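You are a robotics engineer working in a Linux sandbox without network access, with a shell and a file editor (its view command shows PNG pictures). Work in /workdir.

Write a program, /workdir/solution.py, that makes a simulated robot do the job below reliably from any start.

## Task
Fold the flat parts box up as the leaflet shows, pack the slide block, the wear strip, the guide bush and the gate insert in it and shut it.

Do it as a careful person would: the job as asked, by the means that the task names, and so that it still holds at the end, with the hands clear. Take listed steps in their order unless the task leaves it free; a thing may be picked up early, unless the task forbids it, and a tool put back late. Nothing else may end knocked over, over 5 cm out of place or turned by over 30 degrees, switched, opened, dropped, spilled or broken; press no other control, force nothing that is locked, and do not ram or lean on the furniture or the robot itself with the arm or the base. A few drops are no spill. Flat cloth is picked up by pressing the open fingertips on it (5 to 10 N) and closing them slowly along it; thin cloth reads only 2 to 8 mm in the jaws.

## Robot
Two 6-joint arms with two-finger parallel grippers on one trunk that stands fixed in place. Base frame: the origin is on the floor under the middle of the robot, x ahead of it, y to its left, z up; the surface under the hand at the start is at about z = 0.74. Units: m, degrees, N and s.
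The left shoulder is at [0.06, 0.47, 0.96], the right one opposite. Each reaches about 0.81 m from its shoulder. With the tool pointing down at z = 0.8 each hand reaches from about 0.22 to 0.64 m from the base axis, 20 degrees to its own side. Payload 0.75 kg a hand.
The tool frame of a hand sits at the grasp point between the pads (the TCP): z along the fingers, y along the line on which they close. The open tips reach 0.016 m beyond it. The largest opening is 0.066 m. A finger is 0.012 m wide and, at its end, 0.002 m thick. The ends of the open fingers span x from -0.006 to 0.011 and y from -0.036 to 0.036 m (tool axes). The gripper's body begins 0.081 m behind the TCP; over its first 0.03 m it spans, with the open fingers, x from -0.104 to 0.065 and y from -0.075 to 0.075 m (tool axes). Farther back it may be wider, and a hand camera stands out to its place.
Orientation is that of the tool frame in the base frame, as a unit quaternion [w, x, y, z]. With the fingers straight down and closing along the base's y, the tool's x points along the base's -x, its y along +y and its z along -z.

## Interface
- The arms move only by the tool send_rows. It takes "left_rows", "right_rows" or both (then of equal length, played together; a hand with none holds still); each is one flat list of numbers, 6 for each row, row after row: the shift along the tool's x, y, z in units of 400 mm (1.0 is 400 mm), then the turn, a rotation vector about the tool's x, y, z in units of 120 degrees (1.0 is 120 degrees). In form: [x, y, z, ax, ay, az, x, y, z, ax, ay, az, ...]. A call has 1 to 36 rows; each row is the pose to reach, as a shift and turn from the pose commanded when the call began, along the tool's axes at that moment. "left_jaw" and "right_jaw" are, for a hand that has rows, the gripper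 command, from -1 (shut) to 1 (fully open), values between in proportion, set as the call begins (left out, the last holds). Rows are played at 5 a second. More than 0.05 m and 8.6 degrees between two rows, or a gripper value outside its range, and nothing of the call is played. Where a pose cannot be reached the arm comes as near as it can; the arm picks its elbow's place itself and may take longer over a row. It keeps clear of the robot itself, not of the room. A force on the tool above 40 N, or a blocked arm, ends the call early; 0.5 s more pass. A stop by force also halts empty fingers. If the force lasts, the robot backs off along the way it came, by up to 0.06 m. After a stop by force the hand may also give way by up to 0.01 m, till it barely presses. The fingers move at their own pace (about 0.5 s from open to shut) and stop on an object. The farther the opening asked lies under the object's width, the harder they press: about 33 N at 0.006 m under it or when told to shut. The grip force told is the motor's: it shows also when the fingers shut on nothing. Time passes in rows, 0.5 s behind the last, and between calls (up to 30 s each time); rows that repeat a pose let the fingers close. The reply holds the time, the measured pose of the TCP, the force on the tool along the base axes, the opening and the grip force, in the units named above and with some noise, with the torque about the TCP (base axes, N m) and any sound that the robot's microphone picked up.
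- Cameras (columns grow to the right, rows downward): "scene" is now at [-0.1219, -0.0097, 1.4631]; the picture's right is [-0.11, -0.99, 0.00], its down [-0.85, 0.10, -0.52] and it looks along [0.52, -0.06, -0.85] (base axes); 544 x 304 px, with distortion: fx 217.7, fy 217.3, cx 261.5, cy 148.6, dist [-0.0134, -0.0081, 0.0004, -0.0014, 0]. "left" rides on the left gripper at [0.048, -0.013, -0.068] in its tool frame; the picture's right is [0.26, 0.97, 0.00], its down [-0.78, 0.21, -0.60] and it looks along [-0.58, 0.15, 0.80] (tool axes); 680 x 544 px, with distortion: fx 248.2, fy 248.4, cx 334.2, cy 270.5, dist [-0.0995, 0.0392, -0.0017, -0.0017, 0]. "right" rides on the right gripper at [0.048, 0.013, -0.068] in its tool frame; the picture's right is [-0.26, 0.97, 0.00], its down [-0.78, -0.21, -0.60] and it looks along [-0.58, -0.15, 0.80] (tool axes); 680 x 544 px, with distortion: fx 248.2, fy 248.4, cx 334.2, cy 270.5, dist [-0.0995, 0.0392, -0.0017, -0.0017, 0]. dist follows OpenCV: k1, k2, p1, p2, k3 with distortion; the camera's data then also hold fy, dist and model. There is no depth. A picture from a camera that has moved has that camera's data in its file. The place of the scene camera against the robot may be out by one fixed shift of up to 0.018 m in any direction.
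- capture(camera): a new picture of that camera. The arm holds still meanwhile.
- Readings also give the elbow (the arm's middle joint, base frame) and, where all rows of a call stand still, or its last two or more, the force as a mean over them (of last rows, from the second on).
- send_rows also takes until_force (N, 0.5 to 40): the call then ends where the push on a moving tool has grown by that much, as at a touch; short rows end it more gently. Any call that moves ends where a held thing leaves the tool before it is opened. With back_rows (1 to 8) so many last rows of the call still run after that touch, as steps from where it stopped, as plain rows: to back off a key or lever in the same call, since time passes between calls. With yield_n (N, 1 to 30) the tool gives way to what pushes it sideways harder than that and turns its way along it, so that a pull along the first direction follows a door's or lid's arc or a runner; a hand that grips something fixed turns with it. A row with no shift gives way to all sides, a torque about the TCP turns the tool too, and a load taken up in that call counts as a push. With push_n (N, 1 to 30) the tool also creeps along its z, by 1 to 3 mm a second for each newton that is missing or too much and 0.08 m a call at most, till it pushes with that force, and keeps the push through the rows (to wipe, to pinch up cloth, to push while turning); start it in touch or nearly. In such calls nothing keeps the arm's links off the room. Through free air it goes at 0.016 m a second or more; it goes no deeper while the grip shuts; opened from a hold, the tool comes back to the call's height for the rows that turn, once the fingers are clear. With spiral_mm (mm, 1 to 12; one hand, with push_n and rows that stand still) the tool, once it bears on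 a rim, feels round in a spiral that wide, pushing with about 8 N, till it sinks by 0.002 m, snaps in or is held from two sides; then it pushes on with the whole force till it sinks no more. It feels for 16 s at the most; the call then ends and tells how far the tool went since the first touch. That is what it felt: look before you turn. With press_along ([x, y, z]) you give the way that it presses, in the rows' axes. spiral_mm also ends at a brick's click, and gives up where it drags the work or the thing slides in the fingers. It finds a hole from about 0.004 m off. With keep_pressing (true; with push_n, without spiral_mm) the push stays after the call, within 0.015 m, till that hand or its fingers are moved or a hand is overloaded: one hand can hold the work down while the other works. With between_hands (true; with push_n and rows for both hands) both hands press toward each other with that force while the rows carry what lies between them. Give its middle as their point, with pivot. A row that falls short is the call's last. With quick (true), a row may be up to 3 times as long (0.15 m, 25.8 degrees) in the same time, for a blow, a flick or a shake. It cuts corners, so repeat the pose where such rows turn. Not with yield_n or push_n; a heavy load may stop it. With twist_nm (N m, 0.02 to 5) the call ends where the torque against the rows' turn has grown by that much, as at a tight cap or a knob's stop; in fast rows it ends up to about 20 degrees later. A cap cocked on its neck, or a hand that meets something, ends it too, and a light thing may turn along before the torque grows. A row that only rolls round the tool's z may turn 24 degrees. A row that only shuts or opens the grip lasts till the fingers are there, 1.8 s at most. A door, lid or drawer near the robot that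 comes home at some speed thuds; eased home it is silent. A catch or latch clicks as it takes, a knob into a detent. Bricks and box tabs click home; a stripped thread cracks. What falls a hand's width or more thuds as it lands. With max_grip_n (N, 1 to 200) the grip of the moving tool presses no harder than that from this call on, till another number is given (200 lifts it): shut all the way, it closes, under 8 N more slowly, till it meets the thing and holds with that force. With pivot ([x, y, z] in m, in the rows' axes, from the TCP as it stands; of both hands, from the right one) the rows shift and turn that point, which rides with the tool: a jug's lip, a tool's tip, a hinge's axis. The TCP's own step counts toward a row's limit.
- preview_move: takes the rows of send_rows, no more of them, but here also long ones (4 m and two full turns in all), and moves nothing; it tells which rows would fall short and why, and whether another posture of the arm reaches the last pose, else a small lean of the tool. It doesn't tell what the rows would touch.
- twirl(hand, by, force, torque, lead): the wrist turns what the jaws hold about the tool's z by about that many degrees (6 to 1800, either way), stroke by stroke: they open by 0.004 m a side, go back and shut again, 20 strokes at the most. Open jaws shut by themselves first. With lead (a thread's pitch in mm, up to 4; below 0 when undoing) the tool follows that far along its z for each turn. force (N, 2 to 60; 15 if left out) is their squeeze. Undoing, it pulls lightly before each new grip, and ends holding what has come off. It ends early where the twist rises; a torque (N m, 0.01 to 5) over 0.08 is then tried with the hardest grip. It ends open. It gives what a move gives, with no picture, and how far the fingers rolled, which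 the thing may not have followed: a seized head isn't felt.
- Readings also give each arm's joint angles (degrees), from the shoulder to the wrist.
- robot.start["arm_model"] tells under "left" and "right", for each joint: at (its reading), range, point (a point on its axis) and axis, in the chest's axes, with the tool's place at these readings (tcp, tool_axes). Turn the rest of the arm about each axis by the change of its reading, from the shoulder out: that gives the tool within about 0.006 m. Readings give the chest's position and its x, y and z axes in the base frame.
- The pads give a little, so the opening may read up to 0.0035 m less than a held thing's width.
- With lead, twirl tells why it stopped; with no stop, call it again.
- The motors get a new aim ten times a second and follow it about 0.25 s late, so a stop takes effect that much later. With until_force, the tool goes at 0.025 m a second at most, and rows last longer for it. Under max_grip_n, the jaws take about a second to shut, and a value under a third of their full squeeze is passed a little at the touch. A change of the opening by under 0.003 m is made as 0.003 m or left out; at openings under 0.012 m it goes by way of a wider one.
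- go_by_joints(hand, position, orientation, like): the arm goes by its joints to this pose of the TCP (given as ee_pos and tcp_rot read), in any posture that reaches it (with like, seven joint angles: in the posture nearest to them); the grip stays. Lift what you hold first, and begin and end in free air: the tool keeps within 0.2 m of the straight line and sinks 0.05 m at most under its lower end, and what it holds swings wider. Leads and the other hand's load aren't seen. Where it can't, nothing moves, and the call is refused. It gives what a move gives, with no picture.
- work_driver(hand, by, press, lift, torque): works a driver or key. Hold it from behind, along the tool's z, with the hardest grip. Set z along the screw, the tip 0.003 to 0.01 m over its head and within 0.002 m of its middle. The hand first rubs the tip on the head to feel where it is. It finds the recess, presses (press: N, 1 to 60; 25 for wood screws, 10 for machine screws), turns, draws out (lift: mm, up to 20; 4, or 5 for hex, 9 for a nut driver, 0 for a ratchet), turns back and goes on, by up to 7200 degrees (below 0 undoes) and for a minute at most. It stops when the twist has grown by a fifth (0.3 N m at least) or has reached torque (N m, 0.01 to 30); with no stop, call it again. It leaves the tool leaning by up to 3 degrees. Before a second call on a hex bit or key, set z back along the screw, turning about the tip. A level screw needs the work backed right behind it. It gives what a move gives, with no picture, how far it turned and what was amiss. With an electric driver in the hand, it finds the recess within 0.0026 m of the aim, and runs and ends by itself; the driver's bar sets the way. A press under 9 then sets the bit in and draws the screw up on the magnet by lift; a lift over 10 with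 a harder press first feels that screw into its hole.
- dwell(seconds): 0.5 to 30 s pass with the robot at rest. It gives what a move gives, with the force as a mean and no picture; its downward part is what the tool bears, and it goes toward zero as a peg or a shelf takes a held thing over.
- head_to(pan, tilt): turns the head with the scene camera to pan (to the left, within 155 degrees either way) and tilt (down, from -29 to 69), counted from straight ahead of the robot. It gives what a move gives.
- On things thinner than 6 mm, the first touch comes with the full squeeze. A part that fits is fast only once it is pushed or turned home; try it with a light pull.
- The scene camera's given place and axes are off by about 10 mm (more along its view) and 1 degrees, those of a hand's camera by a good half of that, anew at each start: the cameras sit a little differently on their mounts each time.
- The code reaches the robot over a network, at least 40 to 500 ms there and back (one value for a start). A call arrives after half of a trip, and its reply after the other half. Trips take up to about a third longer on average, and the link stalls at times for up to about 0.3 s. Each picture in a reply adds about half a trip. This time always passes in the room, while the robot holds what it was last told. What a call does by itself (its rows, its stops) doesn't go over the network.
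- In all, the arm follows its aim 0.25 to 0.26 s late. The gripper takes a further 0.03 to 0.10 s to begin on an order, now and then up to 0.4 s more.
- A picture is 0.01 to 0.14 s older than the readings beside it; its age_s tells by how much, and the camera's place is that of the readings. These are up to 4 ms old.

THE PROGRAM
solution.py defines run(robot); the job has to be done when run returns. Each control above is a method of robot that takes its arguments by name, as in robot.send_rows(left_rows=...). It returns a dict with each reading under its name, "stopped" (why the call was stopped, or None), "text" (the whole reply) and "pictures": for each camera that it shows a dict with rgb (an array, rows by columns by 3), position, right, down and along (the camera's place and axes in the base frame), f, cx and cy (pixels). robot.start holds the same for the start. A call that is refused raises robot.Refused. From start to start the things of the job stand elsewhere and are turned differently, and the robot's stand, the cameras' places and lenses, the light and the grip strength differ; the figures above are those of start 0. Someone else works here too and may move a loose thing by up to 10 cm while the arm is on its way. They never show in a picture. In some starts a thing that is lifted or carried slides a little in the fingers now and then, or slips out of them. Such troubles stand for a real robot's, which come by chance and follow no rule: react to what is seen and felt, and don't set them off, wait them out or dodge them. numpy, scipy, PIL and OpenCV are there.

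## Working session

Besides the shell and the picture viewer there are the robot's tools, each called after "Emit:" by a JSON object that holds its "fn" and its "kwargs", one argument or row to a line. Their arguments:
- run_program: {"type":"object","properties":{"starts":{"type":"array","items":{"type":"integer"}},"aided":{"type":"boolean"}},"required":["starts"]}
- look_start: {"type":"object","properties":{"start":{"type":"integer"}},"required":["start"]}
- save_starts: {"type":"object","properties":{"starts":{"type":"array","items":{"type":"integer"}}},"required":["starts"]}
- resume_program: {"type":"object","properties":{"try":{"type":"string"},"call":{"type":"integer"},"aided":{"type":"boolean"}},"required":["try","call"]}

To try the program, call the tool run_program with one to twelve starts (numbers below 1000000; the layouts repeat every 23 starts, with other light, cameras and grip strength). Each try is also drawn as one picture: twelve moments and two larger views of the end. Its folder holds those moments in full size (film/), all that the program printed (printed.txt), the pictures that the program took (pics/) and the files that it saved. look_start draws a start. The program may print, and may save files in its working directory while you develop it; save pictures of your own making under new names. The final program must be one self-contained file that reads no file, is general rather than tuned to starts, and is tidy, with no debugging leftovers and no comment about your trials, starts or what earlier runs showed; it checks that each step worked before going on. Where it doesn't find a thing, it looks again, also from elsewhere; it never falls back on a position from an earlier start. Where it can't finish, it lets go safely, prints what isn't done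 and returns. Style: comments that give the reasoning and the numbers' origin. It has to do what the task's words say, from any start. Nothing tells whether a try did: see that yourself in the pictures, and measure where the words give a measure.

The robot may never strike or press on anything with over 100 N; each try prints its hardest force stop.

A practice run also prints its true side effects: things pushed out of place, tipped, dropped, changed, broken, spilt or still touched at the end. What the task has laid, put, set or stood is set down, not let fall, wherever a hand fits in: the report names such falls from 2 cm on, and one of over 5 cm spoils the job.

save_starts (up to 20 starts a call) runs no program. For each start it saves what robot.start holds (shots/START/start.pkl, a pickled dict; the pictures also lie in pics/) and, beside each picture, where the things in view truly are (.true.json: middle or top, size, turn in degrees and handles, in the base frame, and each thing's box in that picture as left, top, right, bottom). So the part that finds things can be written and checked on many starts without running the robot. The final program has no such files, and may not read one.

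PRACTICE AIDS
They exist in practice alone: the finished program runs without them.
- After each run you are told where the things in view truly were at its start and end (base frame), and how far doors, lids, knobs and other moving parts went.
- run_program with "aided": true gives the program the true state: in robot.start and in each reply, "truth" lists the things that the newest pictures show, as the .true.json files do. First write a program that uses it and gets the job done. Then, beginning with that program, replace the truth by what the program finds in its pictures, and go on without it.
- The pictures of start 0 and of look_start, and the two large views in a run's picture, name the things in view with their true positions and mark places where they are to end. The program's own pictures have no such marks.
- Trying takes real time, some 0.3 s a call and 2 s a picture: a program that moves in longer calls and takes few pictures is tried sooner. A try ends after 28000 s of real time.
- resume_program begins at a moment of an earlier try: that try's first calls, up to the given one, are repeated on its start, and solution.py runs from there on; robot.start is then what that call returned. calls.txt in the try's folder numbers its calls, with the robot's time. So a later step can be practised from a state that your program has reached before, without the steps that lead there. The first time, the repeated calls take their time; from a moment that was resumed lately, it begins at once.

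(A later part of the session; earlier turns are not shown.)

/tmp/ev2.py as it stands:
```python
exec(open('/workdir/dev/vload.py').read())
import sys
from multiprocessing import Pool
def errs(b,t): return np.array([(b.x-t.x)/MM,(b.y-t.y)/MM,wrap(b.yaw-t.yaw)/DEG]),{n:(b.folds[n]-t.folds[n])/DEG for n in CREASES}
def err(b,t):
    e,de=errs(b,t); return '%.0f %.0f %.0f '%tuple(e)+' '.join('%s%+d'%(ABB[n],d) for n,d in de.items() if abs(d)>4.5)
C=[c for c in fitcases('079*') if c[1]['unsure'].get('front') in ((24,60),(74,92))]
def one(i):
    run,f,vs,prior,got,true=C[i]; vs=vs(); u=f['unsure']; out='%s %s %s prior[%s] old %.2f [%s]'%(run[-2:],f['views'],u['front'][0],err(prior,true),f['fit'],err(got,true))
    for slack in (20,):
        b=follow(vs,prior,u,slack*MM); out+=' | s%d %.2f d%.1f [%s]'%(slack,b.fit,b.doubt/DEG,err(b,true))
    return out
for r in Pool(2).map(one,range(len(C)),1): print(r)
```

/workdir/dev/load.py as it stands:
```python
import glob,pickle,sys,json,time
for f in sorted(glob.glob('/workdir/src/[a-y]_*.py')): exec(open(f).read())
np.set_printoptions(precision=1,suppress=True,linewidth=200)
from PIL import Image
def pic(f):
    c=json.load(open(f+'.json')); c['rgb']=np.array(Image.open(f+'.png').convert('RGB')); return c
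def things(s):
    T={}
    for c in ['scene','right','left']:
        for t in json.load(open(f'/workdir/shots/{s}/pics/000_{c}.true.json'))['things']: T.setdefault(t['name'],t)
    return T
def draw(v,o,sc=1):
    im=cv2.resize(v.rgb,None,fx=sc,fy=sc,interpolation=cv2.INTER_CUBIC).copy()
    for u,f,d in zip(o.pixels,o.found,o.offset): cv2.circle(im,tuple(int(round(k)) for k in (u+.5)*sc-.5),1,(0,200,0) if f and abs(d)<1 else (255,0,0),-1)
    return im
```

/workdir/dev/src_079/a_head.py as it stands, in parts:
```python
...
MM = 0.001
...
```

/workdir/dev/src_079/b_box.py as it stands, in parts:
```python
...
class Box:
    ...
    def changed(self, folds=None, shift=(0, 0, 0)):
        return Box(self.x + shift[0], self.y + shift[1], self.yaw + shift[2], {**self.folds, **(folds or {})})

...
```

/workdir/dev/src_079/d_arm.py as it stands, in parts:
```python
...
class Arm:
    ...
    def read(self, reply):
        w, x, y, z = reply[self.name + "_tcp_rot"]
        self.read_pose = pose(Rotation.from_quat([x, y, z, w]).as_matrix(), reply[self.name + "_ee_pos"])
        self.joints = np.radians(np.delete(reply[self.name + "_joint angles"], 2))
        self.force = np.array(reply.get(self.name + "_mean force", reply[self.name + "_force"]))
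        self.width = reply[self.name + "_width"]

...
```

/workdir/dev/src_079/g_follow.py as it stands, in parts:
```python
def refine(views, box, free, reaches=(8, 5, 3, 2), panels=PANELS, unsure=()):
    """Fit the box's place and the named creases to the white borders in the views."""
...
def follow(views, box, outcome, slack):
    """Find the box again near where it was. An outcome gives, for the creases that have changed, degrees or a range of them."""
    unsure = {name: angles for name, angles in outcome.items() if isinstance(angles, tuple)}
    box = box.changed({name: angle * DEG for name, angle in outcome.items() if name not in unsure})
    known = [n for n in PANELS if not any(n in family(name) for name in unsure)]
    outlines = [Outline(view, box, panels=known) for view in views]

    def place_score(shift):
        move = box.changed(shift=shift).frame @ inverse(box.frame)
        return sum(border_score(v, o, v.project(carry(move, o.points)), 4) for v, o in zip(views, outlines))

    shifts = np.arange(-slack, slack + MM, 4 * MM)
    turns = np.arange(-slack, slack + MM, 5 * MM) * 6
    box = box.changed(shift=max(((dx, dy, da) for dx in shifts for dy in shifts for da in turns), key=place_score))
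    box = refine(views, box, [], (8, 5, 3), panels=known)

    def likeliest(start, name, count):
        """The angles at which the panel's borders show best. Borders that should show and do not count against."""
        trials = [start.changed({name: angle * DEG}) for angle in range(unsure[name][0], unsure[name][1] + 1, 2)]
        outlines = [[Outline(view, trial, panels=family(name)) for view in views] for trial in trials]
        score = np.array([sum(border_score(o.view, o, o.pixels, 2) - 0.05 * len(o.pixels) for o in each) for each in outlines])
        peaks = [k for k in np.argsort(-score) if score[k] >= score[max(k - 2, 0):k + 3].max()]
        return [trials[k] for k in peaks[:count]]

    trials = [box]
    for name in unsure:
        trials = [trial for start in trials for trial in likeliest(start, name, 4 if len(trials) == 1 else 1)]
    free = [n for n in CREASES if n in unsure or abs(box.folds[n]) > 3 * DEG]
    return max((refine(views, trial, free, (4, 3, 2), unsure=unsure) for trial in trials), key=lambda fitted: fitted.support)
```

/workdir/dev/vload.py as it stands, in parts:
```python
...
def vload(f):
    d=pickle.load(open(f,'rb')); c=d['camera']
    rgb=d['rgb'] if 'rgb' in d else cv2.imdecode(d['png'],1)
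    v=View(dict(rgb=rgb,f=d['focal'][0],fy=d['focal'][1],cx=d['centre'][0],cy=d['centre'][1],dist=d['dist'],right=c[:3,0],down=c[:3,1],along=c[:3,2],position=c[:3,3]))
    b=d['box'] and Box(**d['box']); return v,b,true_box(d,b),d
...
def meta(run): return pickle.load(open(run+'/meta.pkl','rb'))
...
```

```bash
cd /workdir && ls runs/079_start47 | grep -v '^v0\|^v1\|step' ; cat runs/079_start47/printed.txt | tail -20; cat src/k_pack.py
```

```text
calls.txt
film
film.png
log.txt
meta.pkl
pics
printed.txt
solution.py
mishap: stopped in row 6 (right hand): the force on the tool passed its limit at 40 N (the readings are from after the stop); the commanded pose is now the measured one
mishap: stopped in row 7 (right hand): the held thing left the tool; the commanded pose is now the measured one
mishap: stopped in row 7 (right hand): the force on the tool passed its limit at 40 N (the readings are from after the stop); the commanded pose is now the measured one
mishap: stopped in row 3 (right hand): the force on the tool passed its limit at 44 N (the readings are from after the stop); the commanded pose is now the measured one
# ---------------------------------------------------------------- finding and packing the parts
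# name: size, holes in the top face (place along it, diameter) and place in the box; all in mm, as
# measured on rectified pictures. The long parts go in the back row, as the hand leans in over the
# front wall; all stay 15 mm clear of where wings and flap come down.
PARTS = {
    "slide block": ((50, 32, 18), [(10, 10.5)], (-35, 23)),
    "wear strip": ((54, 28, 16), [(-15, 7.5), (15, 7.5)], (35, 23)),
    "guide bush": ((36, 36, 18), [(0, 19)], (-35, -25)),
    "gate insert": ((34, 34, 17), [(0, 12.5)], (35, -25)),
}
BOARD = 12 * MM   # the kit board's thickness
BINS = 18         # directions in which edges are told apart


def top_edges(name):
    """Points (mm) on the rim of a part's top face and on its holes, each with the direction across the edge."""
    (length, width, _), holes, _ = PARTS[name]

    def circle(x, diameter, count):
        return [(x + diameter / 2 * np.cos(a), diameter / 2 * np.sin(a), a) for a in np.arange(count) * 2 * np.pi / count]

    shares = np.linspace(-0.42, 0.42, 8)
    rim = [point for s in (0.5, -0.5) for k in shares for point in ((s * length, k * width, 0), (k * length, s * width, np.pi / 2))]
    rim = circle(0, length, 32) if name == "guide bush" else rim
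    return np.array(rim + [point for hole in holes for point in circle(*hole, 16 // len(holes))])


def edge_maps(views, centre, half, height):
    """For each direction, how clearly the views show an edge across it on a level plane (0 to 1, a cell a mm)."""
    offsets = np.arange(-half, half + 1) * MM
    gx, gy = np.meshgrid(centre[0] + offsets, centre[1] + offsets, indexing="ij")
    total, count = np.zeros((BINS, *gx.shape), np.float32), np.zeros(gx.shape, np.float32)
    for view in views:
        pixels = view.project(np.stack([gx, gy, 0 * gx + height], -1)).astype(np.float32)
        # The bush is as black as the robot, but only the robot reaches the picture's lower edge.
        labels = cv2.connectedComponents(view.hidden.astype(np.uint8))[1]
        free = (labels == 0) | ~np.isin(labels, labels[-1])
        valid = cv2.erode(cv2.remap(free.astype(np.uint8), pixels, None, cv2.INTER_NEAREST), np.ones((5, 5), np.uint8))
        top = cv2.GaussianBlur(cv2.remap(np.log(view.rgb.astype(np.float32) + 10), pixels, None, cv2.INTER_LINEAR), (0, 0), 0.8)
        dx, dy = np.gradient(top, axis=(0, 1))
        for k, a in enumerate(np.arange(BINS) * np.pi / BINS):
            across, along = np.abs(dx * np.cos(a) + dy * np.sin(a)), np.abs(dy * np.cos(a) - dx * np.sin(a))
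            strength = (across - 1.5 * along).max(2).clip(0).astype(np.float32)
            strength = cv2.GaussianBlur(cv2.dilate(strength, np.ones((3, 3), np.uint8)), (0, 0), 0.8)
            total[k] += valid * strength / (strength + 0.04)
        count += valid
    return total / np.maximum(count, 0.6 * len(views))


def search_parts(views, centre, reach, floors):
    """The parts that lie within reach of a point on one of the given levels, as name: pose of the middle.

    They are shiny and may mirror any colour, so they are known by the edges of their top faces."""
    rim, half = 34, int(reach / MM)
    found = []
    for floor in floors:
        maps = edge_maps(views, centre, half + rim, floor + 17 * MM)
        for name, (size, _, _) in PARTS.items():
            x, y, across = top_edges(name).T
            for yaw in np.radians(np.arange(0, {"slide block": 360, "wear strip": 180, "gate insert": 90}.get(name, 1), 4)):
                rows = np.round(rim + x * np.cos(yaw) - y * np.sin(yaw)).astype(int)
                columns = np.round(rim + x * np.sin(yaw) + y * np.cos(yaw)).astype(int)
                bins = np.round((across + yaw) * BINS / np.pi).astype(int) % BINS
                score = sum(maps[b, r:r + 2 * half + 1, c:c + 2 * half + 1] for b, r, c in zip(bins, rows, columns)) / len(x)
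                cell = np.unravel_index(score.argmax(), score.shape)
                middle = np.r_[centre[:2] + (np.array(cell) - half) * MM, floor + size[2] * MM / 2]
                found.append((float(score[cell]), name, pose(turn(Z * yaw), middle)))
    parts = {}
    for score, name, T in sorted(found, key=lambda each: -each[0]):
        # A part in full view scores 0.73 or more; another part, print or a corner of the box 0.6 at most.
        if score > 0.66 and name not in parts and all(apart(T, other)[0] > 25 * MM for other in parts.values()):
            parts[name] = T
            scores[name] = score  #DBG
    return parts


scores = {}  #DBG
def part_rim(name, T):
    return carry(T, np.insert(top_edges(name)[:32, :2], 2, PARTS[name][0][2] / 2, 1) * MM)


def in_place(name, T, box):
    """Whether a part lies on the box's floor, near enough to its place to leave the others theirs."""
    x, y, z = carry(inverse(box.frame), T[:3, 3]) / MM
    return np.hypot(*np.subtract((x, y), PARTS[name][2])) < 13 and z < PARTS[name][0][2] / 2 + 8


class Transfer:
    """One way to take a part and set it in the box; the hand leans, as the box is at the end of its reach."""

    def __init__(self, hands, arm, name, part, box, obstacles, toward, side, lean, way):
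        self.hands, self.arm, self.name = hands, arm, name
        size, _, place = PARTS[name]
        self.width = (size[0] if name == "guide bush" else np.abs(np.cross(toward, Z)) @ size) * MM
        self.opening = min(self.width + 20 * MM, OPEN)
        R = leaning(lean, toward, side * np.cross(toward, Z))
        seat = placed(R @ Z * (size[2] * MM / 2 - 4 * MM) / np.cos(lean), R)
        self.target = box.frame @ pose(turn(Z * (-np.pi / 2 - np.arctan2(toward[1], toward[0]))), np.r_[place, size[2] / 2] * MM + Z * CARD)
        self.pick, self.place = part @ seat, self.target @ seat
        self.hover = raised(self.pick, 80 * MM)
        swing = rotvec_of(self.target[:3, :3] @ part[:3, :3].T)[2]
        swing -= 2 * np.pi * np.sign(swing) * way
        n = int(max(apart(part, self.target)[0] / (20 * MM), abs(swing) / (7 * DEG))) + 1
        self.path = []
        for share in np.linspace(0, 1, n + 1):
            middle = part[:3, 3] + share * (self.target[:3, 3] - part[:3, 3])
            # It may slide or swing down in the jaws, so it goes 30 mm above the other parts and the box's walls.
            outside = (np.abs(carry(inverse(box.frame), middle))[:2] / MM - (93, 73)).max()
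            middle[2] = TABLE + (np.interp(outside, (55, 110), (83, 60)) + size[2] / 2) * MM
            self.path.append(pose(turn(Z * swing * share) @ part[:3, :3], middle) @ seat)
        self.ease = self.arm.path_ease([self.hover, self.pick] + self.path + [self.place])
        self.room = min(clearance(self.place, self.width + 8 * MM, obstacles), clearance(self.pick, self.opening, obstacles) + 4 * MM,
                        FAR_LIMIT + 20 * MM - max(carry(T, BODY)[:, 0].max() for T in self.path))

    def check(self):
        if abs(self.arm.width - self.width) > 5 * MM:
            raise Mishap(f"the {self.name} is not in the jaws")

    def run(self):
        hands, arm = self.hands, self.arm
        hands.move(arm, raised(self.pick, 24 * MM), step=20 * MM, jaw=self.opening, max_grip_n=FULL_GRIP)
        hands.settle(arm)
        hands.move(arm, self.pick)
        if arm.lag()[2] < -7 * MM:
            raise Mishap(f"a finger has come down on something beside the {self.name}")
        hands.settle(arm)
        hands.set_jaws(arm, 0)
        log('   width %.1f' % (arm.width / MM), arm.lag() / MM)  #DBG
        self.check()
        hands.move(arm, self.path[0])
        self.check()
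        hands.play(arm, self.path)
        hands.settle(arm)
        log('   carried %.1f' % (arm.width / MM), arm.lag() / MM)  #DBG
        self.check()
        hands.move(arm, raised(self.place, 14 * MM), step=8 * MM)
        hands.settle(arm)
        hands.move(arm, raised(self.place, -2 * MM), step=3 * MM)
        log('   down %.1f' % (arm.width / MM), arm.lag() / MM, arm.force)  #DBG
        hands.set_jaws(arm, self.width + 8 * MM)
        hands.move(arm, raised(self.place, 0.1), step=15 * MM)


def floor_pin(arm, box, x):
    """The shut fingers on the floor, leaning in over the front wall, clear of the other hand; with their ease."""
    poses = [box.frame @ placed(np.array([x, -10 * MM, CARD]), leaning(28 * DEG, -Y, side * X)) for side in (1, -1)]
    return max(((min(arm.ease(T), arm.ease(raised(T, HOVER))), T) for T in poses), key=lambda pair: pair[0])


def packing_ease(arm, box):
    """Ease of the left hand over the box's far corners."""
    return min(max(arm.ease(box.frame @ placed(np.array([x, 23, 7]) * MM, leaning(lean * DEG, -Y, side * X)))
                   for lean in (16, 25, 34) for side in (1, -1)) for x in (-35, 35))


def best_transfer(hands, arms, name, parts, box):
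    obstacles = np.vstack([box.rims(CREASES)] + [part_rim(other, T) for other, T in parts.items() if other != name])
    directions = np.radians(np.arange(0, 360, 30 if name == "guide bush" else 90))
    leans = np.radians((6, 12, 18, 24) if PARTS[name][2][1] < 0 else (16, 22, 28, 34))
    choice = [Transfer(hands, arm, name, parts[name], box, obstacles, heading(d), side, lean, way)
              for arm in arms for d in directions for side in (1, -1) for lean in leans for way in (0, 1)]
    # A grip across the length leaves only 6 mm beside each finger, so it is second choice.
    return max((t for t in choice if t.ease > 0), default=None,
               key=lambda t: min(t.ease / DEG, 10, t.room / MM + 3) - 7 * (t.width > 40 * MM) - 0.1 * len(t.path))
```

```bash
cd /workdir && cat > /tmp/v2.py <<'EOF'
exec(open('/workdir/dev/vload.py').read())
run='runs/079_start47'; M=meta(run)
for m in M['views']:
    if 1078<=m['n']<=1125:
        T={t['name']:t for t in m['truth'] or []}
        print(m['n'],m['cam'],[(n,np.round(np.array(T[n]['centre'])*1000).tolist(),T[n].get('tilt'),T[n].get('yaw')) for n in ('gate insert',) if n in T])
EOF
python3 /tmp/v2.py; cat dev/mont.py | head -20; python3 dev/mont.py /tmp/a.png 2 1 0 runs/079_start47/v1102.jpg runs/079_start47/v1109.jpg
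```

```text
1080 left [('gate insert', [328.0, 232.0, 760.0], 0, -115.0)]
1102 left [('gate insert', [294.0, -136.0, 759.0], 29, -71.0)]
1106 right [('gate insert', [294.0, -136.0, 759.0], 29, -71.0)]
1109 right [('gate insert', [294.0, -136.0, 759.0], 29, -71.0)]
1112 right [('gate insert', [294.0, -136.0, 759.0], 29, -71.0)]
import sys
from PIL import Image, ImageDraw
# mont.py out cols scale rot files...
out,cols,sc,rot=sys.argv[1],int(sys.argv[2]),float(sys.argv[3]),int(sys.argv[4])
ims=[]
for f in sys.argv[5:]:
    im=Image.open(f).convert('RGB')
    if rot and 'scene' not in f and 'film' not in f: im=im.rotate(rot)
    im=im.resize((int(im.width*sc),int(im.height*sc)),Image.LANCZOS)
    ImageDraw.Draw(im).text((3,3),f.split('/')[-1],fill=(255,0,0))
    ims.append(im)
w=max(i.width for i in ims);h=max(i.height for i in ims)
W=Image.new('RGB',(w*cols,h*((len(ims)+cols-1)//cols)))
for k,i in enumerate(ims): W.paste(i,((k%cols)*w,(k//cols)*h))
W.save(out)
```

View /tmp/a.png

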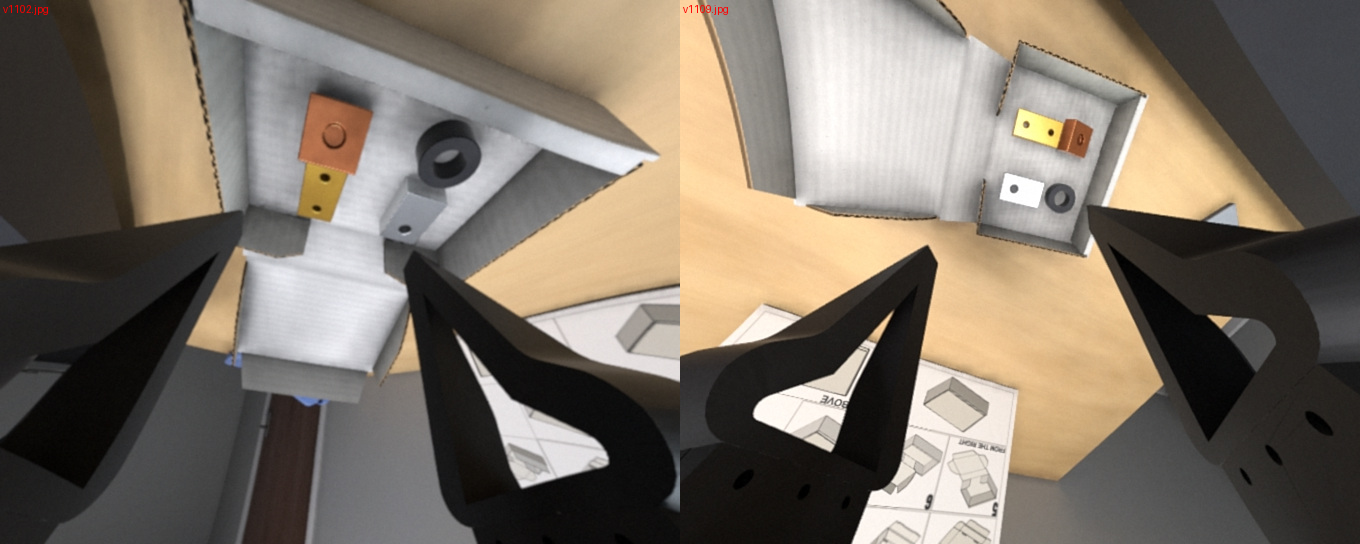

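```bash
cd /workdir && cat src/e_see.py src/f_survey.py; cat dev/sub.py
```

```text
# ---------------------------------------------------------------- finding and following the box
GRID = 4 * MM
SPOTTED = 0.2   # the least score at which a search is worth following up; the box in full view scores 0.5 to 0.9
MAP_X, MAP_Y = np.arange(0.0, 0.95, GRID), np.arange(-0.8, 0.5, GRID)


def top_view(view, image, height=TABLE):
    """An image of a view laid onto a level plane (rows along x, columns along y), and where it is valid."""
    gx, gy = np.meshgrid(MAP_X, MAP_Y, indexing="ij")
    pixels = view.project(np.stack([gx, gy, 0 * gx + height], -1))
    u = pixels.astype(np.float32)
    return cv2.remap(image, u[..., 0], u[..., 1], cv2.INTER_LINEAR), view.shows(pixels)


def paleness(view):
    """Top view of how much less yellow than the table's wood each place is: 0 wood, 1 card."""
    rgb, valid = top_view(view, view.rgb.astype(np.float32))
    tint = np.log((rgb[..., 2] + 5) / (rgb[..., 0] + 5))
    middle = valid & (np.abs(MAP_X - 0.48) < 0.2)[:, None] & (np.abs(MAP_Y + 0.2) < 0.35)
    wood, card = np.percentile(tint[middle], [20, 85])
    return (tint - wood) / (card - wood), rgb, valid


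def shadows(box, eye):
    """The panels' outlines as they fall on the table seen from a point."""
    poses = box.panel_poses()
    corners = [carry(poses[name], np.insert(piece, 2, 0, 1) * MM) for name in PANELS for piece in PANELS[name][3]]
    return [(eye + (c - eye) * (TABLE - eye[2]) / (c[:, 2:] - eye[2]))[:, :2] for c in corners]


def filled(outlines, origin, shape):
    """Outlines filled on a grid of map cells whose first lies at the origin."""
    image = np.zeros(shape, np.uint8)
    for outline in outlines:
        cv2.fillPoly(image, [np.round((outline - origin)[:, ::-1] / GRID * 16).astype(np.int32)], 1, shift=4)
    return image


def search_box(view, box, bench=None):
    """Search a scene picture for the place where the box's outline holds most card, and a band round it least."""
    pale, rgb, valid = paleness(view)
    evidence = (np.clip(4 * (pale - 0.5), -1, 1) * valid).astype(np.float32)
    # The room's floor, the kit board and the leaflet at the table's far side are as pale as the card.
    if bench is None:
        evidence[valid & (rgb[..., 2] < 0.62 * np.percentile(rgb[..., 2][valid], 97))] = -1
        evidence[MAP_X > FAR_LIMIT + 0.05] = -1
    else:
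        evidence[bench.distance < 5 * MM] = 0
    # Partly folded, the box looks much the same from both ends; but nothing turns it that far by chance.
    swing = 180 if bench is None else 60
    best, band = (-np.inf,), np.ones((11, 11), np.uint8)
    for change in np.radians(np.arange(-swing, swing, 3)):
        outlines = shadows(box.changed(shift=(0, 0, change)), view.camera[:3, 3])
        inside = filled(outlines, np.array([box.x, box.y]) - 90 * GRID, (181, 181))
        template = 2.0 * inside - cv2.dilate(inside, band)
        template[cv2.erode(inside, band) > 0] = 0.3
        fit = cv2.filter2D(evidence, -1, template.astype(np.float32), borderType=cv2.BORDER_CONSTANT)
        i, j = np.unravel_index(fit.argmax(), fit.shape)
        best = max(best, (fit[i, j] / np.abs(template).sum(), MAP_X[i], MAP_Y[j], box.yaw + change))
    log('   search %.2f' % best[0])  #DBG
    found = Box(*best[1:], box.folds)
    found.fit = best[0]
    return found


def align_camera(view, box, slack, spread):
    """Correct a view's camera so that the box's borders fit; returns how many do, and the covariance.

    A coarse search over shifts of up to `slack` on the table comes first, as the blank has many
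    parallel edges that a local fit could confuse."""
    outline = Outline(view, box)
    if len(outline.local) < 40:
        return 0, None

    def contrast(shift):
        return border_score(view, outline, view.project(carry(box.changed(shift=shift).frame, outline.local)), 4)

    shifts = np.arange(-slack, slack + MM, 5 * MM)
    turns = np.arange(-slack, slack + MM, 15 * MM) * 3.5
    shift = max(((dx, dy, da) for dx in shifts for dy in shifts for da in turns), key=contrast)
    view.camera = box.frame @ inverse(box.changed(shift=shift).frame) @ view.camera
    poses, camera, x = box.panel_poses(), view.camera, np.zeros(6)
    for reach in (16, 10, 6, 4, 3, 2):
        outline = Outline(view, box)
        outline.snap(reach)
        for _ in range(3):
            weights = 1 / np.hypot(1, outline.misfit(poses, camera @ nudge(x)) * 3 / reach)
            x, covariance = least_squares(
                lambda x: np.r_[outline.misfit(poses, camera @ nudge(x)) * weights, x[:3] / spread, x[3:] / (3 * spread)], x, 1)
        view.camera = camera @ nudge(x)
    return np.mean(outline.found & (np.abs(outline.offset) < 1)), covariance


def finger_edges():
    """Points on the three straight borders that each open fingertip shows its hand's camera."""
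    edges = []
    for s in (1, -1):
        near, far = finger(s) + 4.9 * MM * X, finger(s) - 5 * MM * X
        inner, outer = np.array([-0.34, 0.09 * s, -1]) * MM, np.array([0.23, 0.37 * s, -1]) * MM
        back = near + 1.6 * MM * s * Y
        edges += [(near - 2 * MM * X, far + 2 * MM * X), (far + 3 * inner, far + 38 * inner), (back + 2 * outer, back + 20 * outer)]
    return np.array([np.linspace(a, b, 12) for a, b in edges]) + 0.3 * MM * Z


class FingerPicture:
    """The black fingers against the brightest background that any of a hand's pictures had."""

    def __init__(self, arm, views):
        self.arm, self.view, self.points = arm, views[0], finger_edges()
        self.image = cv2.GaussianBlur(np.max([v.rgb.mean(2) for v in views], 0), (0, 0), 0.7)
        shifts = np.stack(np.meshgrid(*[np.arange(-n, n + 1, 2) * MM for n in (12, 12, 30)]), -1).reshape(-1, 3)
        self.mount_error = np.r_[max(shifts, key=self.contrast), 0, 0, 0]
        for reach in (6, 3):
            pixels, self.normals = self.borders(self.mount_error)
            steps = np.arange(-reach, reach + 0.1, 0.25)
            level = self.view.sample(self.image, pixels[:, :, None] + steps[:, None] * self.normals[:, :, None])
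            self.targets = pixels + steps[2:-2][np.abs(level[..., 4:] - level[..., :-4]).argmax(-1)][..., None] * self.normals
            self.trust = 1
            for _ in range(2):
                self.mount_error, _ = least_squares(lambda x: np.r_[self.misfit(x), x / MOUNT_SPREAD], self.mount_error, 2)
                self.trust = 1 / np.hypot(1, self.misfit(self.mount_error) / self.trust)

    def borders(self, mount_error):
        pixels = self.view.project(self.points, self.arm.mount @ nudge(mount_error))
        along = pixels[:, -1:] - pixels[:, :1]
        return pixels, along[..., ::-1] * [1, -1] / np.linalg.norm(along, axis=-1, keepdims=True)

    def contrast(self, shift):
        pixels, normals = self.borders(np.r_[shift, 0, 0, 0])
        return np.abs(self.view.sample(self.image, pixels + 4 * normals) - self.view.sample(self.image, pixels - 4 * normals)).sum()

    def misfit(self, mount_error):
        return np.sum((self.borders(mount_error)[0] - self.targets) * self.normals, -1).ravel() * self.trust


# How far the joints' zeros and a camera's seat may be out: the robot's description gives 2 to 6
# degrees at the hand, and about 6 mm (more along the view) and 0.6 degrees at the mount.
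ZERO_SPREAD = np.radians([1.2, 1.2, 1.2, 3, 3, 3])
MOUNT_SPREAD = np.r_[4 * MM, 4 * MM, 10 * MM, [0.7 * DEG] * 3]


class Sighting:
    """A hand camera's pose as the flat blank showed it, beside the readings of that moment."""

    def __init__(self, arm, view, box, covariance):
        self.arm, self.joints, self.read_pose = arm, arm.joints, arm.read_pose
        self.camera_in_box = inverse(box.frame) @ view.camera
        spread = 4 * covariance + np.diag([0.4 * MM] * 3 + [0.12 * DEG] * 3) ** 2
        self.weights = np.linalg.inv(np.linalg.cholesky(spread))

    def misfit(self, box, errors):
        tool = self.arm.corrected(self.joints, self.read_pose, errors[:6])
        miss = inverse(box.frame @ self.camera_in_box) @ tool @ self.arm.mount @ nudge(errors[6:])
        return self.weights @ np.r_[miss[:3, 3], rotvec_of(miss[:3, :3])]


def adjust(arms, box, sightings, fingers):
    """Fit the joints' zeros, the cameras' seats and the blank's place to all sightings at once."""
    spread = np.r_[0.05, 0.05, 0.2, np.tile(np.r_[ZERO_SPREAD, MOUNT_SPREAD], len(arms))]

    def misfits(x):
        errors, moved = dict(zip(arms, x[3:].reshape(-1, 12))), box.changed(shift=x[:3])
        return [s.misfit(moved, errors[s.arm]) for s in sightings] + [f.misfit(errors[f.arm][6:]) for f in fingers]

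    x = np.concatenate([np.zeros(3)] + [np.r_[arm.zero_errors, arm.mount_error] for arm in arms])
    trust = np.ones(len(sightings) + len(fingers))
    for _ in range(3):
        x, _ = least_squares(lambda x: np.concatenate([x / spread] + [m * w for m, w in zip(misfits(x), trust)]), x, 1)
        trust = [1 / np.hypot(1, np.sqrt(np.mean(m ** 2)) / 2) for m in misfits(x)]
    for arm, errors in zip(arms, x[3:].reshape(-1, 12)):
        arm.zero_errors, arm.mount_error = errors[:6], errors[6:]
    return box.changed(shift=x[:3])
# ---------------------------------------------------------------- looking round and calibrating
DOWN = axes(-Z, Y)
PARK = {"left": placed([0.30, 0.33, 1.03], DOWN), "right": placed([0.31, -0.42, 1.03], DOWN)}
# Beyond this the upright leaflet may stand; no hand needs to go so far.
FAR_LIMIT = 0.64


def aimed(arm, target, R, distance, offset):
    """Tool pose whose camera has the target in the upper half of its picture, `offset` from the tool's z.

    The fingers hide much of the lower half."""
    return placed(target - R @ turn(-Y * offset) @ Z * distance, R, arm.mount[:3, 3])


def good_viewpoint(arm, T, height):
    corners = carry(T, np.vstack([BODY, TIP]))
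    if arm.ease(T) < 10 * DEG or corners[:, 2].min() < TABLE + height or corners[:, 0].max() > FAR_LIMIT:
        return False
    q = arm.solve(T)
    return abs(q[3]) < 65 * DEG and abs(q[5]) < 140 * DEG


def overview(arm, target, along, distance, earlier):
    """A near-by pose that looks down on the target, the picture's width along a direction, from elsewhere than before."""
    def merit(T):
        parallax = min([np.linalg.norm((T @ arm.mount)[:2, 3] - view.camera[:2, 3]) for view in earlier] + [0.12])
        return parallax / 0.02 - 12 * (1 + T[2, 2]) - np.abs(arm.solve(T) - arm.aim_joints).max() - 6 * (1 - abs((T @ arm.mount)[:3, 0] @ along))

    away = (target - arm.shoulder) * [1, 1, 0]
    target = np.clip(target - unit(away) * max(np.linalg.norm(away) - 0.62, 0), [NEAR_LIMIT, -1, 0], [FAR_LIMIT - 0.05, 1, 1])
    choice = [aimed(arm, target, leaning(tilt * DEG, heading(azimuth), heading(roll)), distance, 12 * DEG)
              for tilt in (0, 15, 30) for azimuth in np.radians(np.arange(0, 360, 45 if tilt else 360))
              for roll in np.radians(np.arange(0, 360, 20))]
    choice = [T for T in choice if good_viewpoint(arm, T, 0.16)]
    if not choice:
        raise GiveUp(f"the {arm.name} hand finds no place to look from")
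    return max(choice, key=merit)


def viewpoints(arm, target, count):
    """Tool poses whose camera sees the target, chosen to differ as much as they can in every joint."""
    choice = []
    for tilt, distance in ((0, 0.3), (25, 0.24), (45, 0.24), (55, 0.3)):
        for azimuth in np.radians(np.arange(0, 360, 30 if tilt else 360)):
            for roll in np.radians(np.arange(0, 360, 30)):
                T = aimed(arm, target, leaning(tilt * DEG, heading(azimuth), heading(roll)), distance, 20 * DEG)
                if good_viewpoint(arm, T, 0.085):
                    choice.append((arm.solve(T) * [3, 3, 2, 1, 1.5, 0.5], T))
    if len(choice) < count:
        raise GiveUp(f"the {arm.name} hand finds no place to look at the box from")
    chosen = [max(choice, key=lambda c: c[1][2, 3] - c[1][2, 2])]
    while len(chosen) < count:
        chosen.append(max(choice, key=lambda c: min(np.linalg.norm(c[0] - d[0]) for d in chosen)))
    route = [chosen.pop(0)]
    while chosen:
        route.append(chosen.pop(int(np.argmin([np.abs(c[0] - route[-1][0]).max() for c in chosen]))))
    return [T for _, T in route]


def calibrate(hands, box):
    """Use the flat blank as a target to find where hands and cameras truly are; returns the blank's place."""
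    sightings, fingers = [], []
    for arm in hands.arms:
        arm.zero_errors, arm.mount_error = np.zeros(6), np.zeros(6)
    for arm in (hands.right, hands.left):
        target = carry(box.frame, [0, 0.02, 0])
        home = (arm.shoulder - target) * [1, 1, 0]
        target += unit(home) * max(np.linalg.norm(home) - 0.64, 0)
        views, used = [], 0
        for T in viewpoints(arm, target, 9):
            hands.go(arm, T)
            views.append(hands.look(arm))
            fit, covariance = align_camera(views[-1], box, (75, 45, 30, 15)[min(used, 3)] * MM, 20 * MM)
            log('%.2f' % fit, end=' ')  #DBG
            if fit > 0.75:
                used += 1
                sightings.append(Sighting(arm, views[-1], box, covariance))
                box = adjust(hands.arms, box, sightings, fingers)
        if used < 5:
            raise Mishap(f"the {arm.name} hand's camera does not make out the flat box")
        fingers.append(FingerPicture(arm, views))
        box = adjust(hands.arms, box, sightings, fingers)
        log(arm.name, 'zero', arm.zero_errors / DEG, 'mount', arm.mount_error[:3] / MM, arm.mount_error[3:] / DEG, 'finger px %.2f' % np.abs(fingers[-1].misfit(arm.mount_error)).mean(), 'box %.1f %.1f %.2f' % (box.x / MM, box.y / MM, box.yaw / DEG))  #DBG
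        hands.go(arm, PARK[arm.name])
    return box
def sub(f,a,b,n=1):
    f='/workdir/'+f; s=open(f).read(); assert s.count(a)>=1,(f,a); open(f,'w').write(s.replace(a,b) if n==0 else s.replace(a,b,n))
```

```bash
cd /workdir && for r in 73 74 75 76 79; do python3 dev/show.py $r 13 16 | grep -E "==|MISHAP|STOP|SOUND|GAVE" | tr '\n' ' ' | sed 's/== /\n/g' | cut -c1-260; done | grep -E "MISHAP|STOP|SOUND|GAVE"; echo; for r in 73 74 75 76 79; do grep -c "STEP 17" runs/0${r}_*/log.txt | grep -c ":1"; done
```

```text
075_start1  MISHAP the wear strip is not in the jaws GAVE UP pack the wear strip the box cannot be made out 
075_start15  MISHAP the gate insert is not in the jaws 
075_start19  STOP 1, the hardest at 40 N / stopped in row 6 (left hand): the held thing left the tool;   MISHAP stopped in row 6 (left hand): the held thing left the tool;  GAVE UP pack the wear strip the box cannot be made out 
075_start20  STOP 2, the hardest at 44 N / stopped in row 1 (left hand): the force on the tool passed its limit at 44 N ;   MISHAP stopped in row 1 (left hand): the force on the tool passed its limit at 44 N ;   STOP 3, the hardest at 44 N / stopped in row 1 (
076_start31  MISHAP the slide block and its place are not both within reach  MISHAP the slide block and its place are not both within reach  MISHAP the slide block and its place are not both within reach  MISHAP the slide block and its place are not both withi
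076_start33  MISHAP the slide block is not in the jaws 
076_start35  MISHAP the gate insert is not in the jaws 
076_start41  MISHAP a finger has come down on something beside the wear strip 
079_start51  MISHAP the gate insert is not in the jaws 

0
0
8
9
11
```

```bash
cd /workdir && python3 dev/show.py 75:19,1 14 14 | cut -c1-200; python3 dev/show.py 76:33 13 13 | cut -c1-200;  python3 dev/show.py 76:35 16 16 | cut -c1-200; python3 dev/show.py 75:15 16 16 | cut -c1-200
```

```text
== 075_start1
STEP 14 pack the wear strip call 884 t=1438 real 2766
 parts 887 insert 0.81 [-144 -298 10] e3 z-10 | bush 0.76 [-128 -170 21] e3 z0
 parts 890 strip 0.87 [-74 -236 9] e4 z-11 | insert 0.80 [-144 -295 20] e3 z0 | bush 0.78 [-132 -164 10] e10 z-11
 parts 893 strip 0.86 [-74 -237 20] e3 z0 | insert 0.79 [-144 -295 20] e3 z0 | bush 0.76 [-128 -170 21] e3 z0
 parts 896 strip 0.89 [-73 -238 20] e2 z0 | bush 0.85 [-128 -170 21] e3 z0
 ease 8 room 9 w 28 lean 22
 width 0 [1 -0 0]
 MISHAP the wear strip is not in the jaws
 seen 911 fit 0.38 err -20 -8 0 WRONG | [328 -99 y-155]
 seen 914 fit 0.38 err -19 -8 0 WRONG | [328 -99 y-155]
 search 0.42
 seen 925 fit 0.08 err 27 27 -19 WRONG | [328 -99 y-155]
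 search 0.42
 seen 936 fit 0.20 doubt 5 err 16 1 -8 FW+18 WT+8 BW-6 FLAP+22 RS-15 RFE-5 RW+3 LS-22 LFE-19 LBE+13 WRONG | [328 -99 y-155]
GAVE UP pack the wear strip the box cannot be made out
END FAILED t=1548 real 2983 [326 -96 741 y-155 t0] RS=89 BW=36 RBE=85 LBE=86 FLAP=57 RW=89 LW=90
== 075_start19
STEP 14 pack the wear strip call 781 t=1218 real 2210
 parts 784 strip 0.85 [-170 -107 9] e4 z-11 | insert 0.78 [-159 -199 20] e3 z0 | block 0.76 [-34 25 10] e2 z-2 | bush 0.75 [-256 -117 21] e4 z0
 parts 787 strip 0.86 [-169 -108 20] e2 z0 | insert 0.80 [-159 -199 20] e3 z0 | bush 0.78 [-256 -117 21] e4 z0 | block 0.72 [-34 25 10] e2 z-2
 parts 790 strip 0.89 [-169 -108 20] e2 z0 | bush 0.86 [-257 -117 21] e4 z0
 ease 4 room 1 w 28 lean 28
 width 27 [-1 2 -0]
 STOP 1, the hardest at 40 N / stopped in row 6 (left hand): the held thing left the tool; 
 MISHAP stopped in row 6 (left hand): the held thing left the tool; 
 seen 807 fit 0.37 err -16 -7 -0 WRONG | [326 -128 y-155]
 seen 810 fit 0.37 err -16 -7 -0 WRONG | [326 -128 y-155]
 search 0.42
 seen 821 fit 0.06 err -47 37 -5 WRONG | [326 -128 y-155]
 search 0.42
 seen 832 fit 0.20 doubt 8 err -50 15 -0 FW+28 WT-32 IW-28 BW-12 FLAP-5 RS+3 RFE+29 RBE+10 RW-5 LS-18 LFE+30 LW-38 WRONG | [326 -128 y-155]
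GAVE UP pack the wear strip the box cannot be made out
END FAILED t=1313 real 2364 [322 -128 741 y-155 t0] RS=89 BW=37 WT=82 RBE=84 LBE=87 FLAP=57 RW=90 LW=94
== 076_start33
STEP 13 pack the slide block call 720 t=1078 real 2303
 parts 724 strip 0.87 [-226 -145 20] e3 z0 | insert 0.86 [-156 -200 10] e3 z-10 | block 0.83 [-211 -270 21] e3 z0 | bush 0.81 [-284 -211 21] e1 z0
 parts 727 block 0.85 [-211 -270 21] e3 z0 | insert 0.85 [-155 -203 20] e3 z0 | strip 0.83 [-227 -144 20] e2 z0 | bush 0.79 [-282 -210 21] e2 z0
 parts 730 block 0.85 [-211 -269 21] e2 z0 | bush 0.80 [-284 -210 21] e1 z0
 ease 1 room 4 w 32 lean 28
 width 31 [0 -2 -2]
 MISHAP the slide block is not in the jaws
 parts 754 insert 0.87 [-153 -200 10] e4 z-10 | block 0.86 [-206 -274 21] e2 z0 | bush 0.79 [-280 -212 21] e2 z0
 parts 757 block 0.87 [-206 -275 21] e2 z0 | insert 0.84 [-154 -204 20] e2 z0 | bush 0.81 [-281 -213 21] e2 z0
 parts 760 block 0.88 [-206 -273 21] e2 z0 | bush 0.80 [-282 -210 21] e2 z0
 ease 2 room 2 w 32 lean 34
 width 31 [-2. 0 -2]
 carried 31 [-0 -1 2]
 down 31 [-3 3 -9] [-8 18 7]
 parts 784 block 0.89 [-36 29 12] e1 z3
== 076_start35
STEP 16 pack the gate insert call 991 t=1418 real 3583
 parts 994 insert 0.77 [-256 -364 20] e2 z0
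 parts 997 insert 0.78 [-255 -363 20] e3 z0
 parts 1000 insert 0.85 [-256 -365 20] e1 z0
 ease 12 room 6 w 34 lean 24
 width 0 [-0 -1 0]
 MISHAP the gate insert is not in the jaws
 seen 1018 fit 0.94 err 0 -1 -0 IW+6 | [323 -144 y-159]
 parts 1022 insert 0.84 [-173 -325 10] e4 z-10
 parts 1025 insert 0.80 [-172 -327 20] e2 z0
 parts 1028 insert 0.85 [-173 -329 20] e1 z0
 ease 12 room 6 w 34 lean 24
 width 33 [-0 -0 0]
 carried 33 [-0 0 0]
 down 33 [-1. 4 -11. ] [-2 7 2. ]
 parts 1045 strip 0.89 [35 26 11] e2 z-0 | insert 0.84 [36 -19 11] e1 z0 | bush 0.78 [-35 -22 12] e2 z-0
== 075_start15
STEP 16 pack the gate insert call 873 t=1467 real 2909
 parts 876 insert 0.80 [-227 -315 10] e2 z-10
 parts 879 insert 0.81 [-225 -317 20] e2 z0
 parts 882 insert 0.82 [-225 -317 20] e2 z0
 ease 13 room 9 w 34 lean 12
 width 0 [0 0 1. ]
 MISHAP the gate insert is not in the jaws
 seen 894 fit 0.33 err -19 -9 0 WRONG | [328 -95 y-155]
 parts 901 insert 0.75 [-299 -256 20] e2 z0
 parts 904 insert 0.74 [-298 -255 20] e2 z0
 parts 907 insert 0.83 [-299 -254 20] e2 z0
 ease 13 room 9 w 34 lean 12
 width 34 [0 0 1]
 carried 34 [-0 -0 -0]
 down 34 [-0 0 -0] [0 -1 2. ]
 parts 929 strip 0.88 [33 23 11] e1 z-0 | insert 0.84 [35 -25 11] e1 z0 | bush 0.78 [-37 -21 12] e2 z-0
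```

```bash
cd /workdir && cat > /tmp/p1.py <<'EOF'
src=open('/workdir/src/g_follow.py').read()
old='''    box = box.changed(shift=max(((dx, dy, da) for dx in shifts for dy in shifts for da in turns), key=place_score))
    box = refine(views, box, [], (8, 5, 3), panels=known)
'''
new='''    places = sorted(((dx, dy, da) for dx in shifts for dy in shifts for da in turns), key=place_score)
    starts = []
    while places and len(starts) < 3:
        starts.append(places[-1])
        places = [place for place in places if np.hypot(*np.subtract(place, starts[-1])[:2]) > 5 * MM]
    box = max((refine(views, box.changed(shift=start), [], (8, 5, 3), panels=known) for start in starts), key=lambda fitted: fitted.support)
'''
assert old in src
exec(src.replace(old,new))
EOF
sed -i 's/^C=\[c for c in fitcases/if len(sys.argv)>1: exec(open(sys.argv[1]).read())\nC=[c for c in fitcases/; s/for slack in (20,)/for slack in (12,20)/' /tmp/ev2.py; time python3 /tmp/ev2.py /tmp/p1.py | sed -E 's/ (LBE|LFE|WT|RFE|IW)[-+][0-9]+//g' | cut -c1-150
```

```text
47 [527] 24 prior[-8 -3 -3] old 0.96 [-0 -1 -1] | s12 0.93 d0.6 [-0 -1 -1] | s20 0.93 d0.6 [-0 -1 -1]
47 [538] 74 prior[-3 0 -2] old 0.79 [-4 -1 0] | s12 0.79 d1.6 [-4 -0 0] | s20 0.79 d1.6 [-4 -1 0]
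47 [617] 74 prior[-3 -1 -1 ] old 0.83 [-2 -1 -0 ] | s12 0.80 d2.3 [-2 -1 -0 ] | s20 0.80 d2.3 [-2 -1 -0 ]
47 [677] 74 prior[-4 -0 -1 ] old 0.85 [-3 -0 -0 ] | s12 0.84 d1.9 [-3 -0 -0 ] | s20 0.84 d1.9 [-3 -0 -0 ]
50 [477] 24 prior[-8 -1 -2 FW+5] old 0.96 [-1 -1 0] | s12 0.95 d0.6 [-1 -1 0] | s20 0.95 d0.6 [-1 -1 0]
50 [491] 74 prior[-3 0 -1] old 0.83 [-3 -0 0] | s12 0.81 d1.4 [-3 -0 0] | s20 0.81 d1.3 [-3 -0 0]
51 [399] 24 prior[-6 -2 -2] old 0.94 [0 -1 0] | s12 0.95 d0.6 [0 -1 0] | s20 0.95 d0.6 [0 -1 0]
51 [409] 74 prior[-3 -1 -2] old 0.86 [-4 -1 0] | s12 0.84 d1.4 [-4 -1 0] | s20 0.85 d1.4 [-4 -1 0]
53 [429] 24 prior[-5 -2 -2 FW+5] old 0.95 [-0 -1 0] | s12 0.92 d0.6 [-0 -1 0] | s20 0.92 d0.6 [-0 -1 0]
53 [439] 74 prior[-2 -1 0] old 0.87 [-3 -0 1 ] | s12 0.85 d1.5 [-3 -0 1 ] | s20 0.85 d1.5 [-3 -0 1 ]
53 [514] 74 prior[-4 -2 -1 ] old 0.88 [-2 -0 1 ] | s12 0.88 d2.1 [-2 -0 1 ] | s20 0.88 d2.1 [-2 -0 1 ]
53 [561] 74 prior[-1 -3 -1] old 0.83 [-1 -0 0] | s12 0.85 d8.0 [-1 -0 0 FW+7] | s20 0.85 d8.0 [-1 -0 0 FW+7]
53 [622] 74 prior[-4 -1 -1] old 0.88 [-2 -0 0] | s12 0.88 d8.0 [-2 -0 0 FW+8] | s20 0.88 d2.0 [-2 -0 0]
54 [436] 24 prior[-9 -3 -4 FW+7] old 0.92 [0 -2 -1] | s12 0.82 d0.7 [0 -3 -1] | s20 0.87 d0.6 [0 -2 -1]
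54 [449] 74 prior[-3 -1 -3] old 0.76 [-3 -1 -1] | s12 0.76 d1.4 [-3 -1 -0] | s20 0.74 d1.5 [-3 -1 -0]
54 [512] 74 prior[2 -3 -0 ] old 0.77 [-1 -0 -1 ] | s12 0.77 d8.0 [-0 -0 -1 ] | s20 0.76 d2.3 [-0 -0 -1 ]
54 [693] 74 prior[-3 -4 -3] old 0.77 [-2 -0 -1] | s12 0.76 d1.1 [-3 -1 -1 FW+10] | s20 0.76 d1.1 [-3 -1 -1 FW+10]
55 [426] 24 prior[-6 -0 -3] old 0.93 [0 -2 -0] | s12 0.92 d0.6 [0 -2 -0] | s20 0.92 d0.6 [0 -2 -0]
55 [436] 74 prior[0 -1 -0 FW-5] old 0.85 [-1 -0 -0] | s12 0.87 d1.4 [-1 -0 -0] | s20 0.89 d1.3 [-1 -0 -0]
55 [510] 74 prior[-2 -1 -1 ] old 0.94 [-1 -1 -0 ] | s12 0.93 d2.1 [-1 -1 -0 ] | s20 0.93 d2.1 [-1 -1 -0 ]
55 [575] 74 prior[-1 -2 -2 FW-4] old 0.93 [-1 -1 -1 ] | s12 0.91 d1.8 [-1 -1 -1 FW-5] | s20 0.91 d1.8 [-1 -1 -1 FW-5]
55 [638] 74 prior[-2 -2 -2 ] old 0.93 [-1 -1 -1 ] | s12 0.94 d2.1 [-1 -1 -1 ] | s20 0.94 d2.1 [-1 -1 -1 ]
56 [491] 24 prior[-9 -2 -3 FW+6] old 0.92 [-0 -1 -0] | s12 0.92 d0.6 [-0 -1 -0] | s20 0.92 d0.6 [-0 -1 -0]
56 [503] 74 prior[-2 0 -0] old 0.87 [-1 1 0] | s12 0.86 d1.4 [-1 0 1] | s20 0.86 d1.4 [-1 0 1]
56 [566] 74 prior[-2 -1 -1 FW-5] old 0.88 [-1 -0 0 ] | s12 0.87 d2.1 [-1 -0 0 ] | s20 0.87 d2.1 [-1 -0 0 ]
56 [629] 74 prior[-3 0 -1 ] old 0.86 [-0 0 1 ] | s12 0.83 d2.1 [-0 0 1 ] | s20 0.83 d2.0 [-0 0 1 ]
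57 [450] 24 prior[-8 1 -3 FW+6] old 0.64 [-6 -2 0 FW+6] | s12 0.86 d0.7 [-0 -0 0 ] | s20 0.85 d0.7 [-0 -0 0 ]
57 [460] 74 prior[-9 2 -3 FW+5] old 0.87 [-1 0 0 ] | s12 0.85 d0.9 [-1 0 0 ] | s20 0.85 d0.9 [-1 0 0 ]
57 [522] 74 prior[-3 -1 -2] old 0.81 [-1 -0 -0] | s12 0.79 d2.3 [-1 -0 -0] | s20 0.80 d1.7 [-1 -0 -0]
59 [431] 24 prior[-9 -3 -2 FW+6] old 0.92 [-0 -1 1] | s12 0.95 d0.7 [-1 -1 1] | s20 0.95 d0.7 [-1 -1 1]
59 [441] 74 prior[-2 -0 -1] old 0.85 [-2 -1 -0 ] | s12 0.83 d1.3 [-1 -1 -0 ] | s20 0.82 d1.3 [-1 -1 -0 ]
61 [496] 24 prior[-11 -3 -4 FW+7] old 0.53 [-12 -7 0 FW+22] | s12 0.92 d0.6 [1 -2 0] | s20 0.93 d0.7 [1 -3 0]
61 [509] 74 prior[-12 -2 -4 FW+8] old 0.70 [-1 1 0] | s12 0.70 d1.8 [-4 -3 1] | s20 0.80 d1.4 [1 -2 1]
61 [572] 74 prior[-2 -4 -2 ] old 0.84 [-1 -2 -0 ] | s12 0.82 d1.4 [-1 -2 0 ] | s20 0.82 d1.4 [-1 -2 0 ]
62 [427] 24 prior[-0 -2 0] old 0.97 [-1 -1 0] | s12 0.97 d0.5 [-1 -1 0] | s20 0.97 d0.5 [-1 -1 0]
62 [437] 74 prior[-1 -1 0 FW-7] old 0.83 [-1 -0 0] | s12 0.82 d1.4 [-1 -0 0] | s20 0.82 d1.4 [-1 -0 0]
66 [537] 24 prior[-8 -3 -4 FW+6] old 0.96 [-0 -2 -1] | s12 0.94 d0.6 [-0 -2 -1] | s20 0.94 d0.6 [-0 -2 -1]
66 [547] 74 prior[-2 -1 -1] old 0.77 [-2 -1 0] | s12 0.75 d1.7 [-2 -1 0] | s20 0.75 d1.7 [-2 -1 0]
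real	0m45.291s
user	1m24.704s
sys	0m0.382s
```

```bash
cd /workdir && (time python3 dev/ev.py '079*' 7) 2>&1 | cut -c1-200; (time python3 dev/ev.py '079*' 7 /tmp/p1.py) 2>&1 | cut -c1-200
```

```text
124 bad 4 mean t 3.3 fit pct [0.65 0.87 0.93 0.94] pos [1.12 2.48] old pos [1.09 2.09] ang [0.63 4.53]
_start47 [1149, 1152, 1155] ['back'] old 0.84 3 0 -0 LID-6 | new 0.83 d0.0 3 0 -0 LID-6
_start56 [491] ['front'] old 0.92 -0 -1 -0  | new 0.60 d1.4 -6 -3 -0 FW-6
_start57 [450] ['front'] old 0.64 -6 -2 0 FW+6 | new 0.60 d1.4 -7 -3 0 FW-8
_start61 [509] ['front'] old 0.70 -1 1 0  | new 0.82 d1.5 -3 -2 1 FW+6

real	3m26.188s
user	6m30.644s
sys	0m1.073s
124 bad 0 mean t 4.4 fit pct [0.81 0.87 0.93 0.94] pos [1.12 2.03] old pos [1.09 2.09] ang [0.63 3.06]

real	4m32.988s
user	8m9.664s
sys	0m1.027s
```

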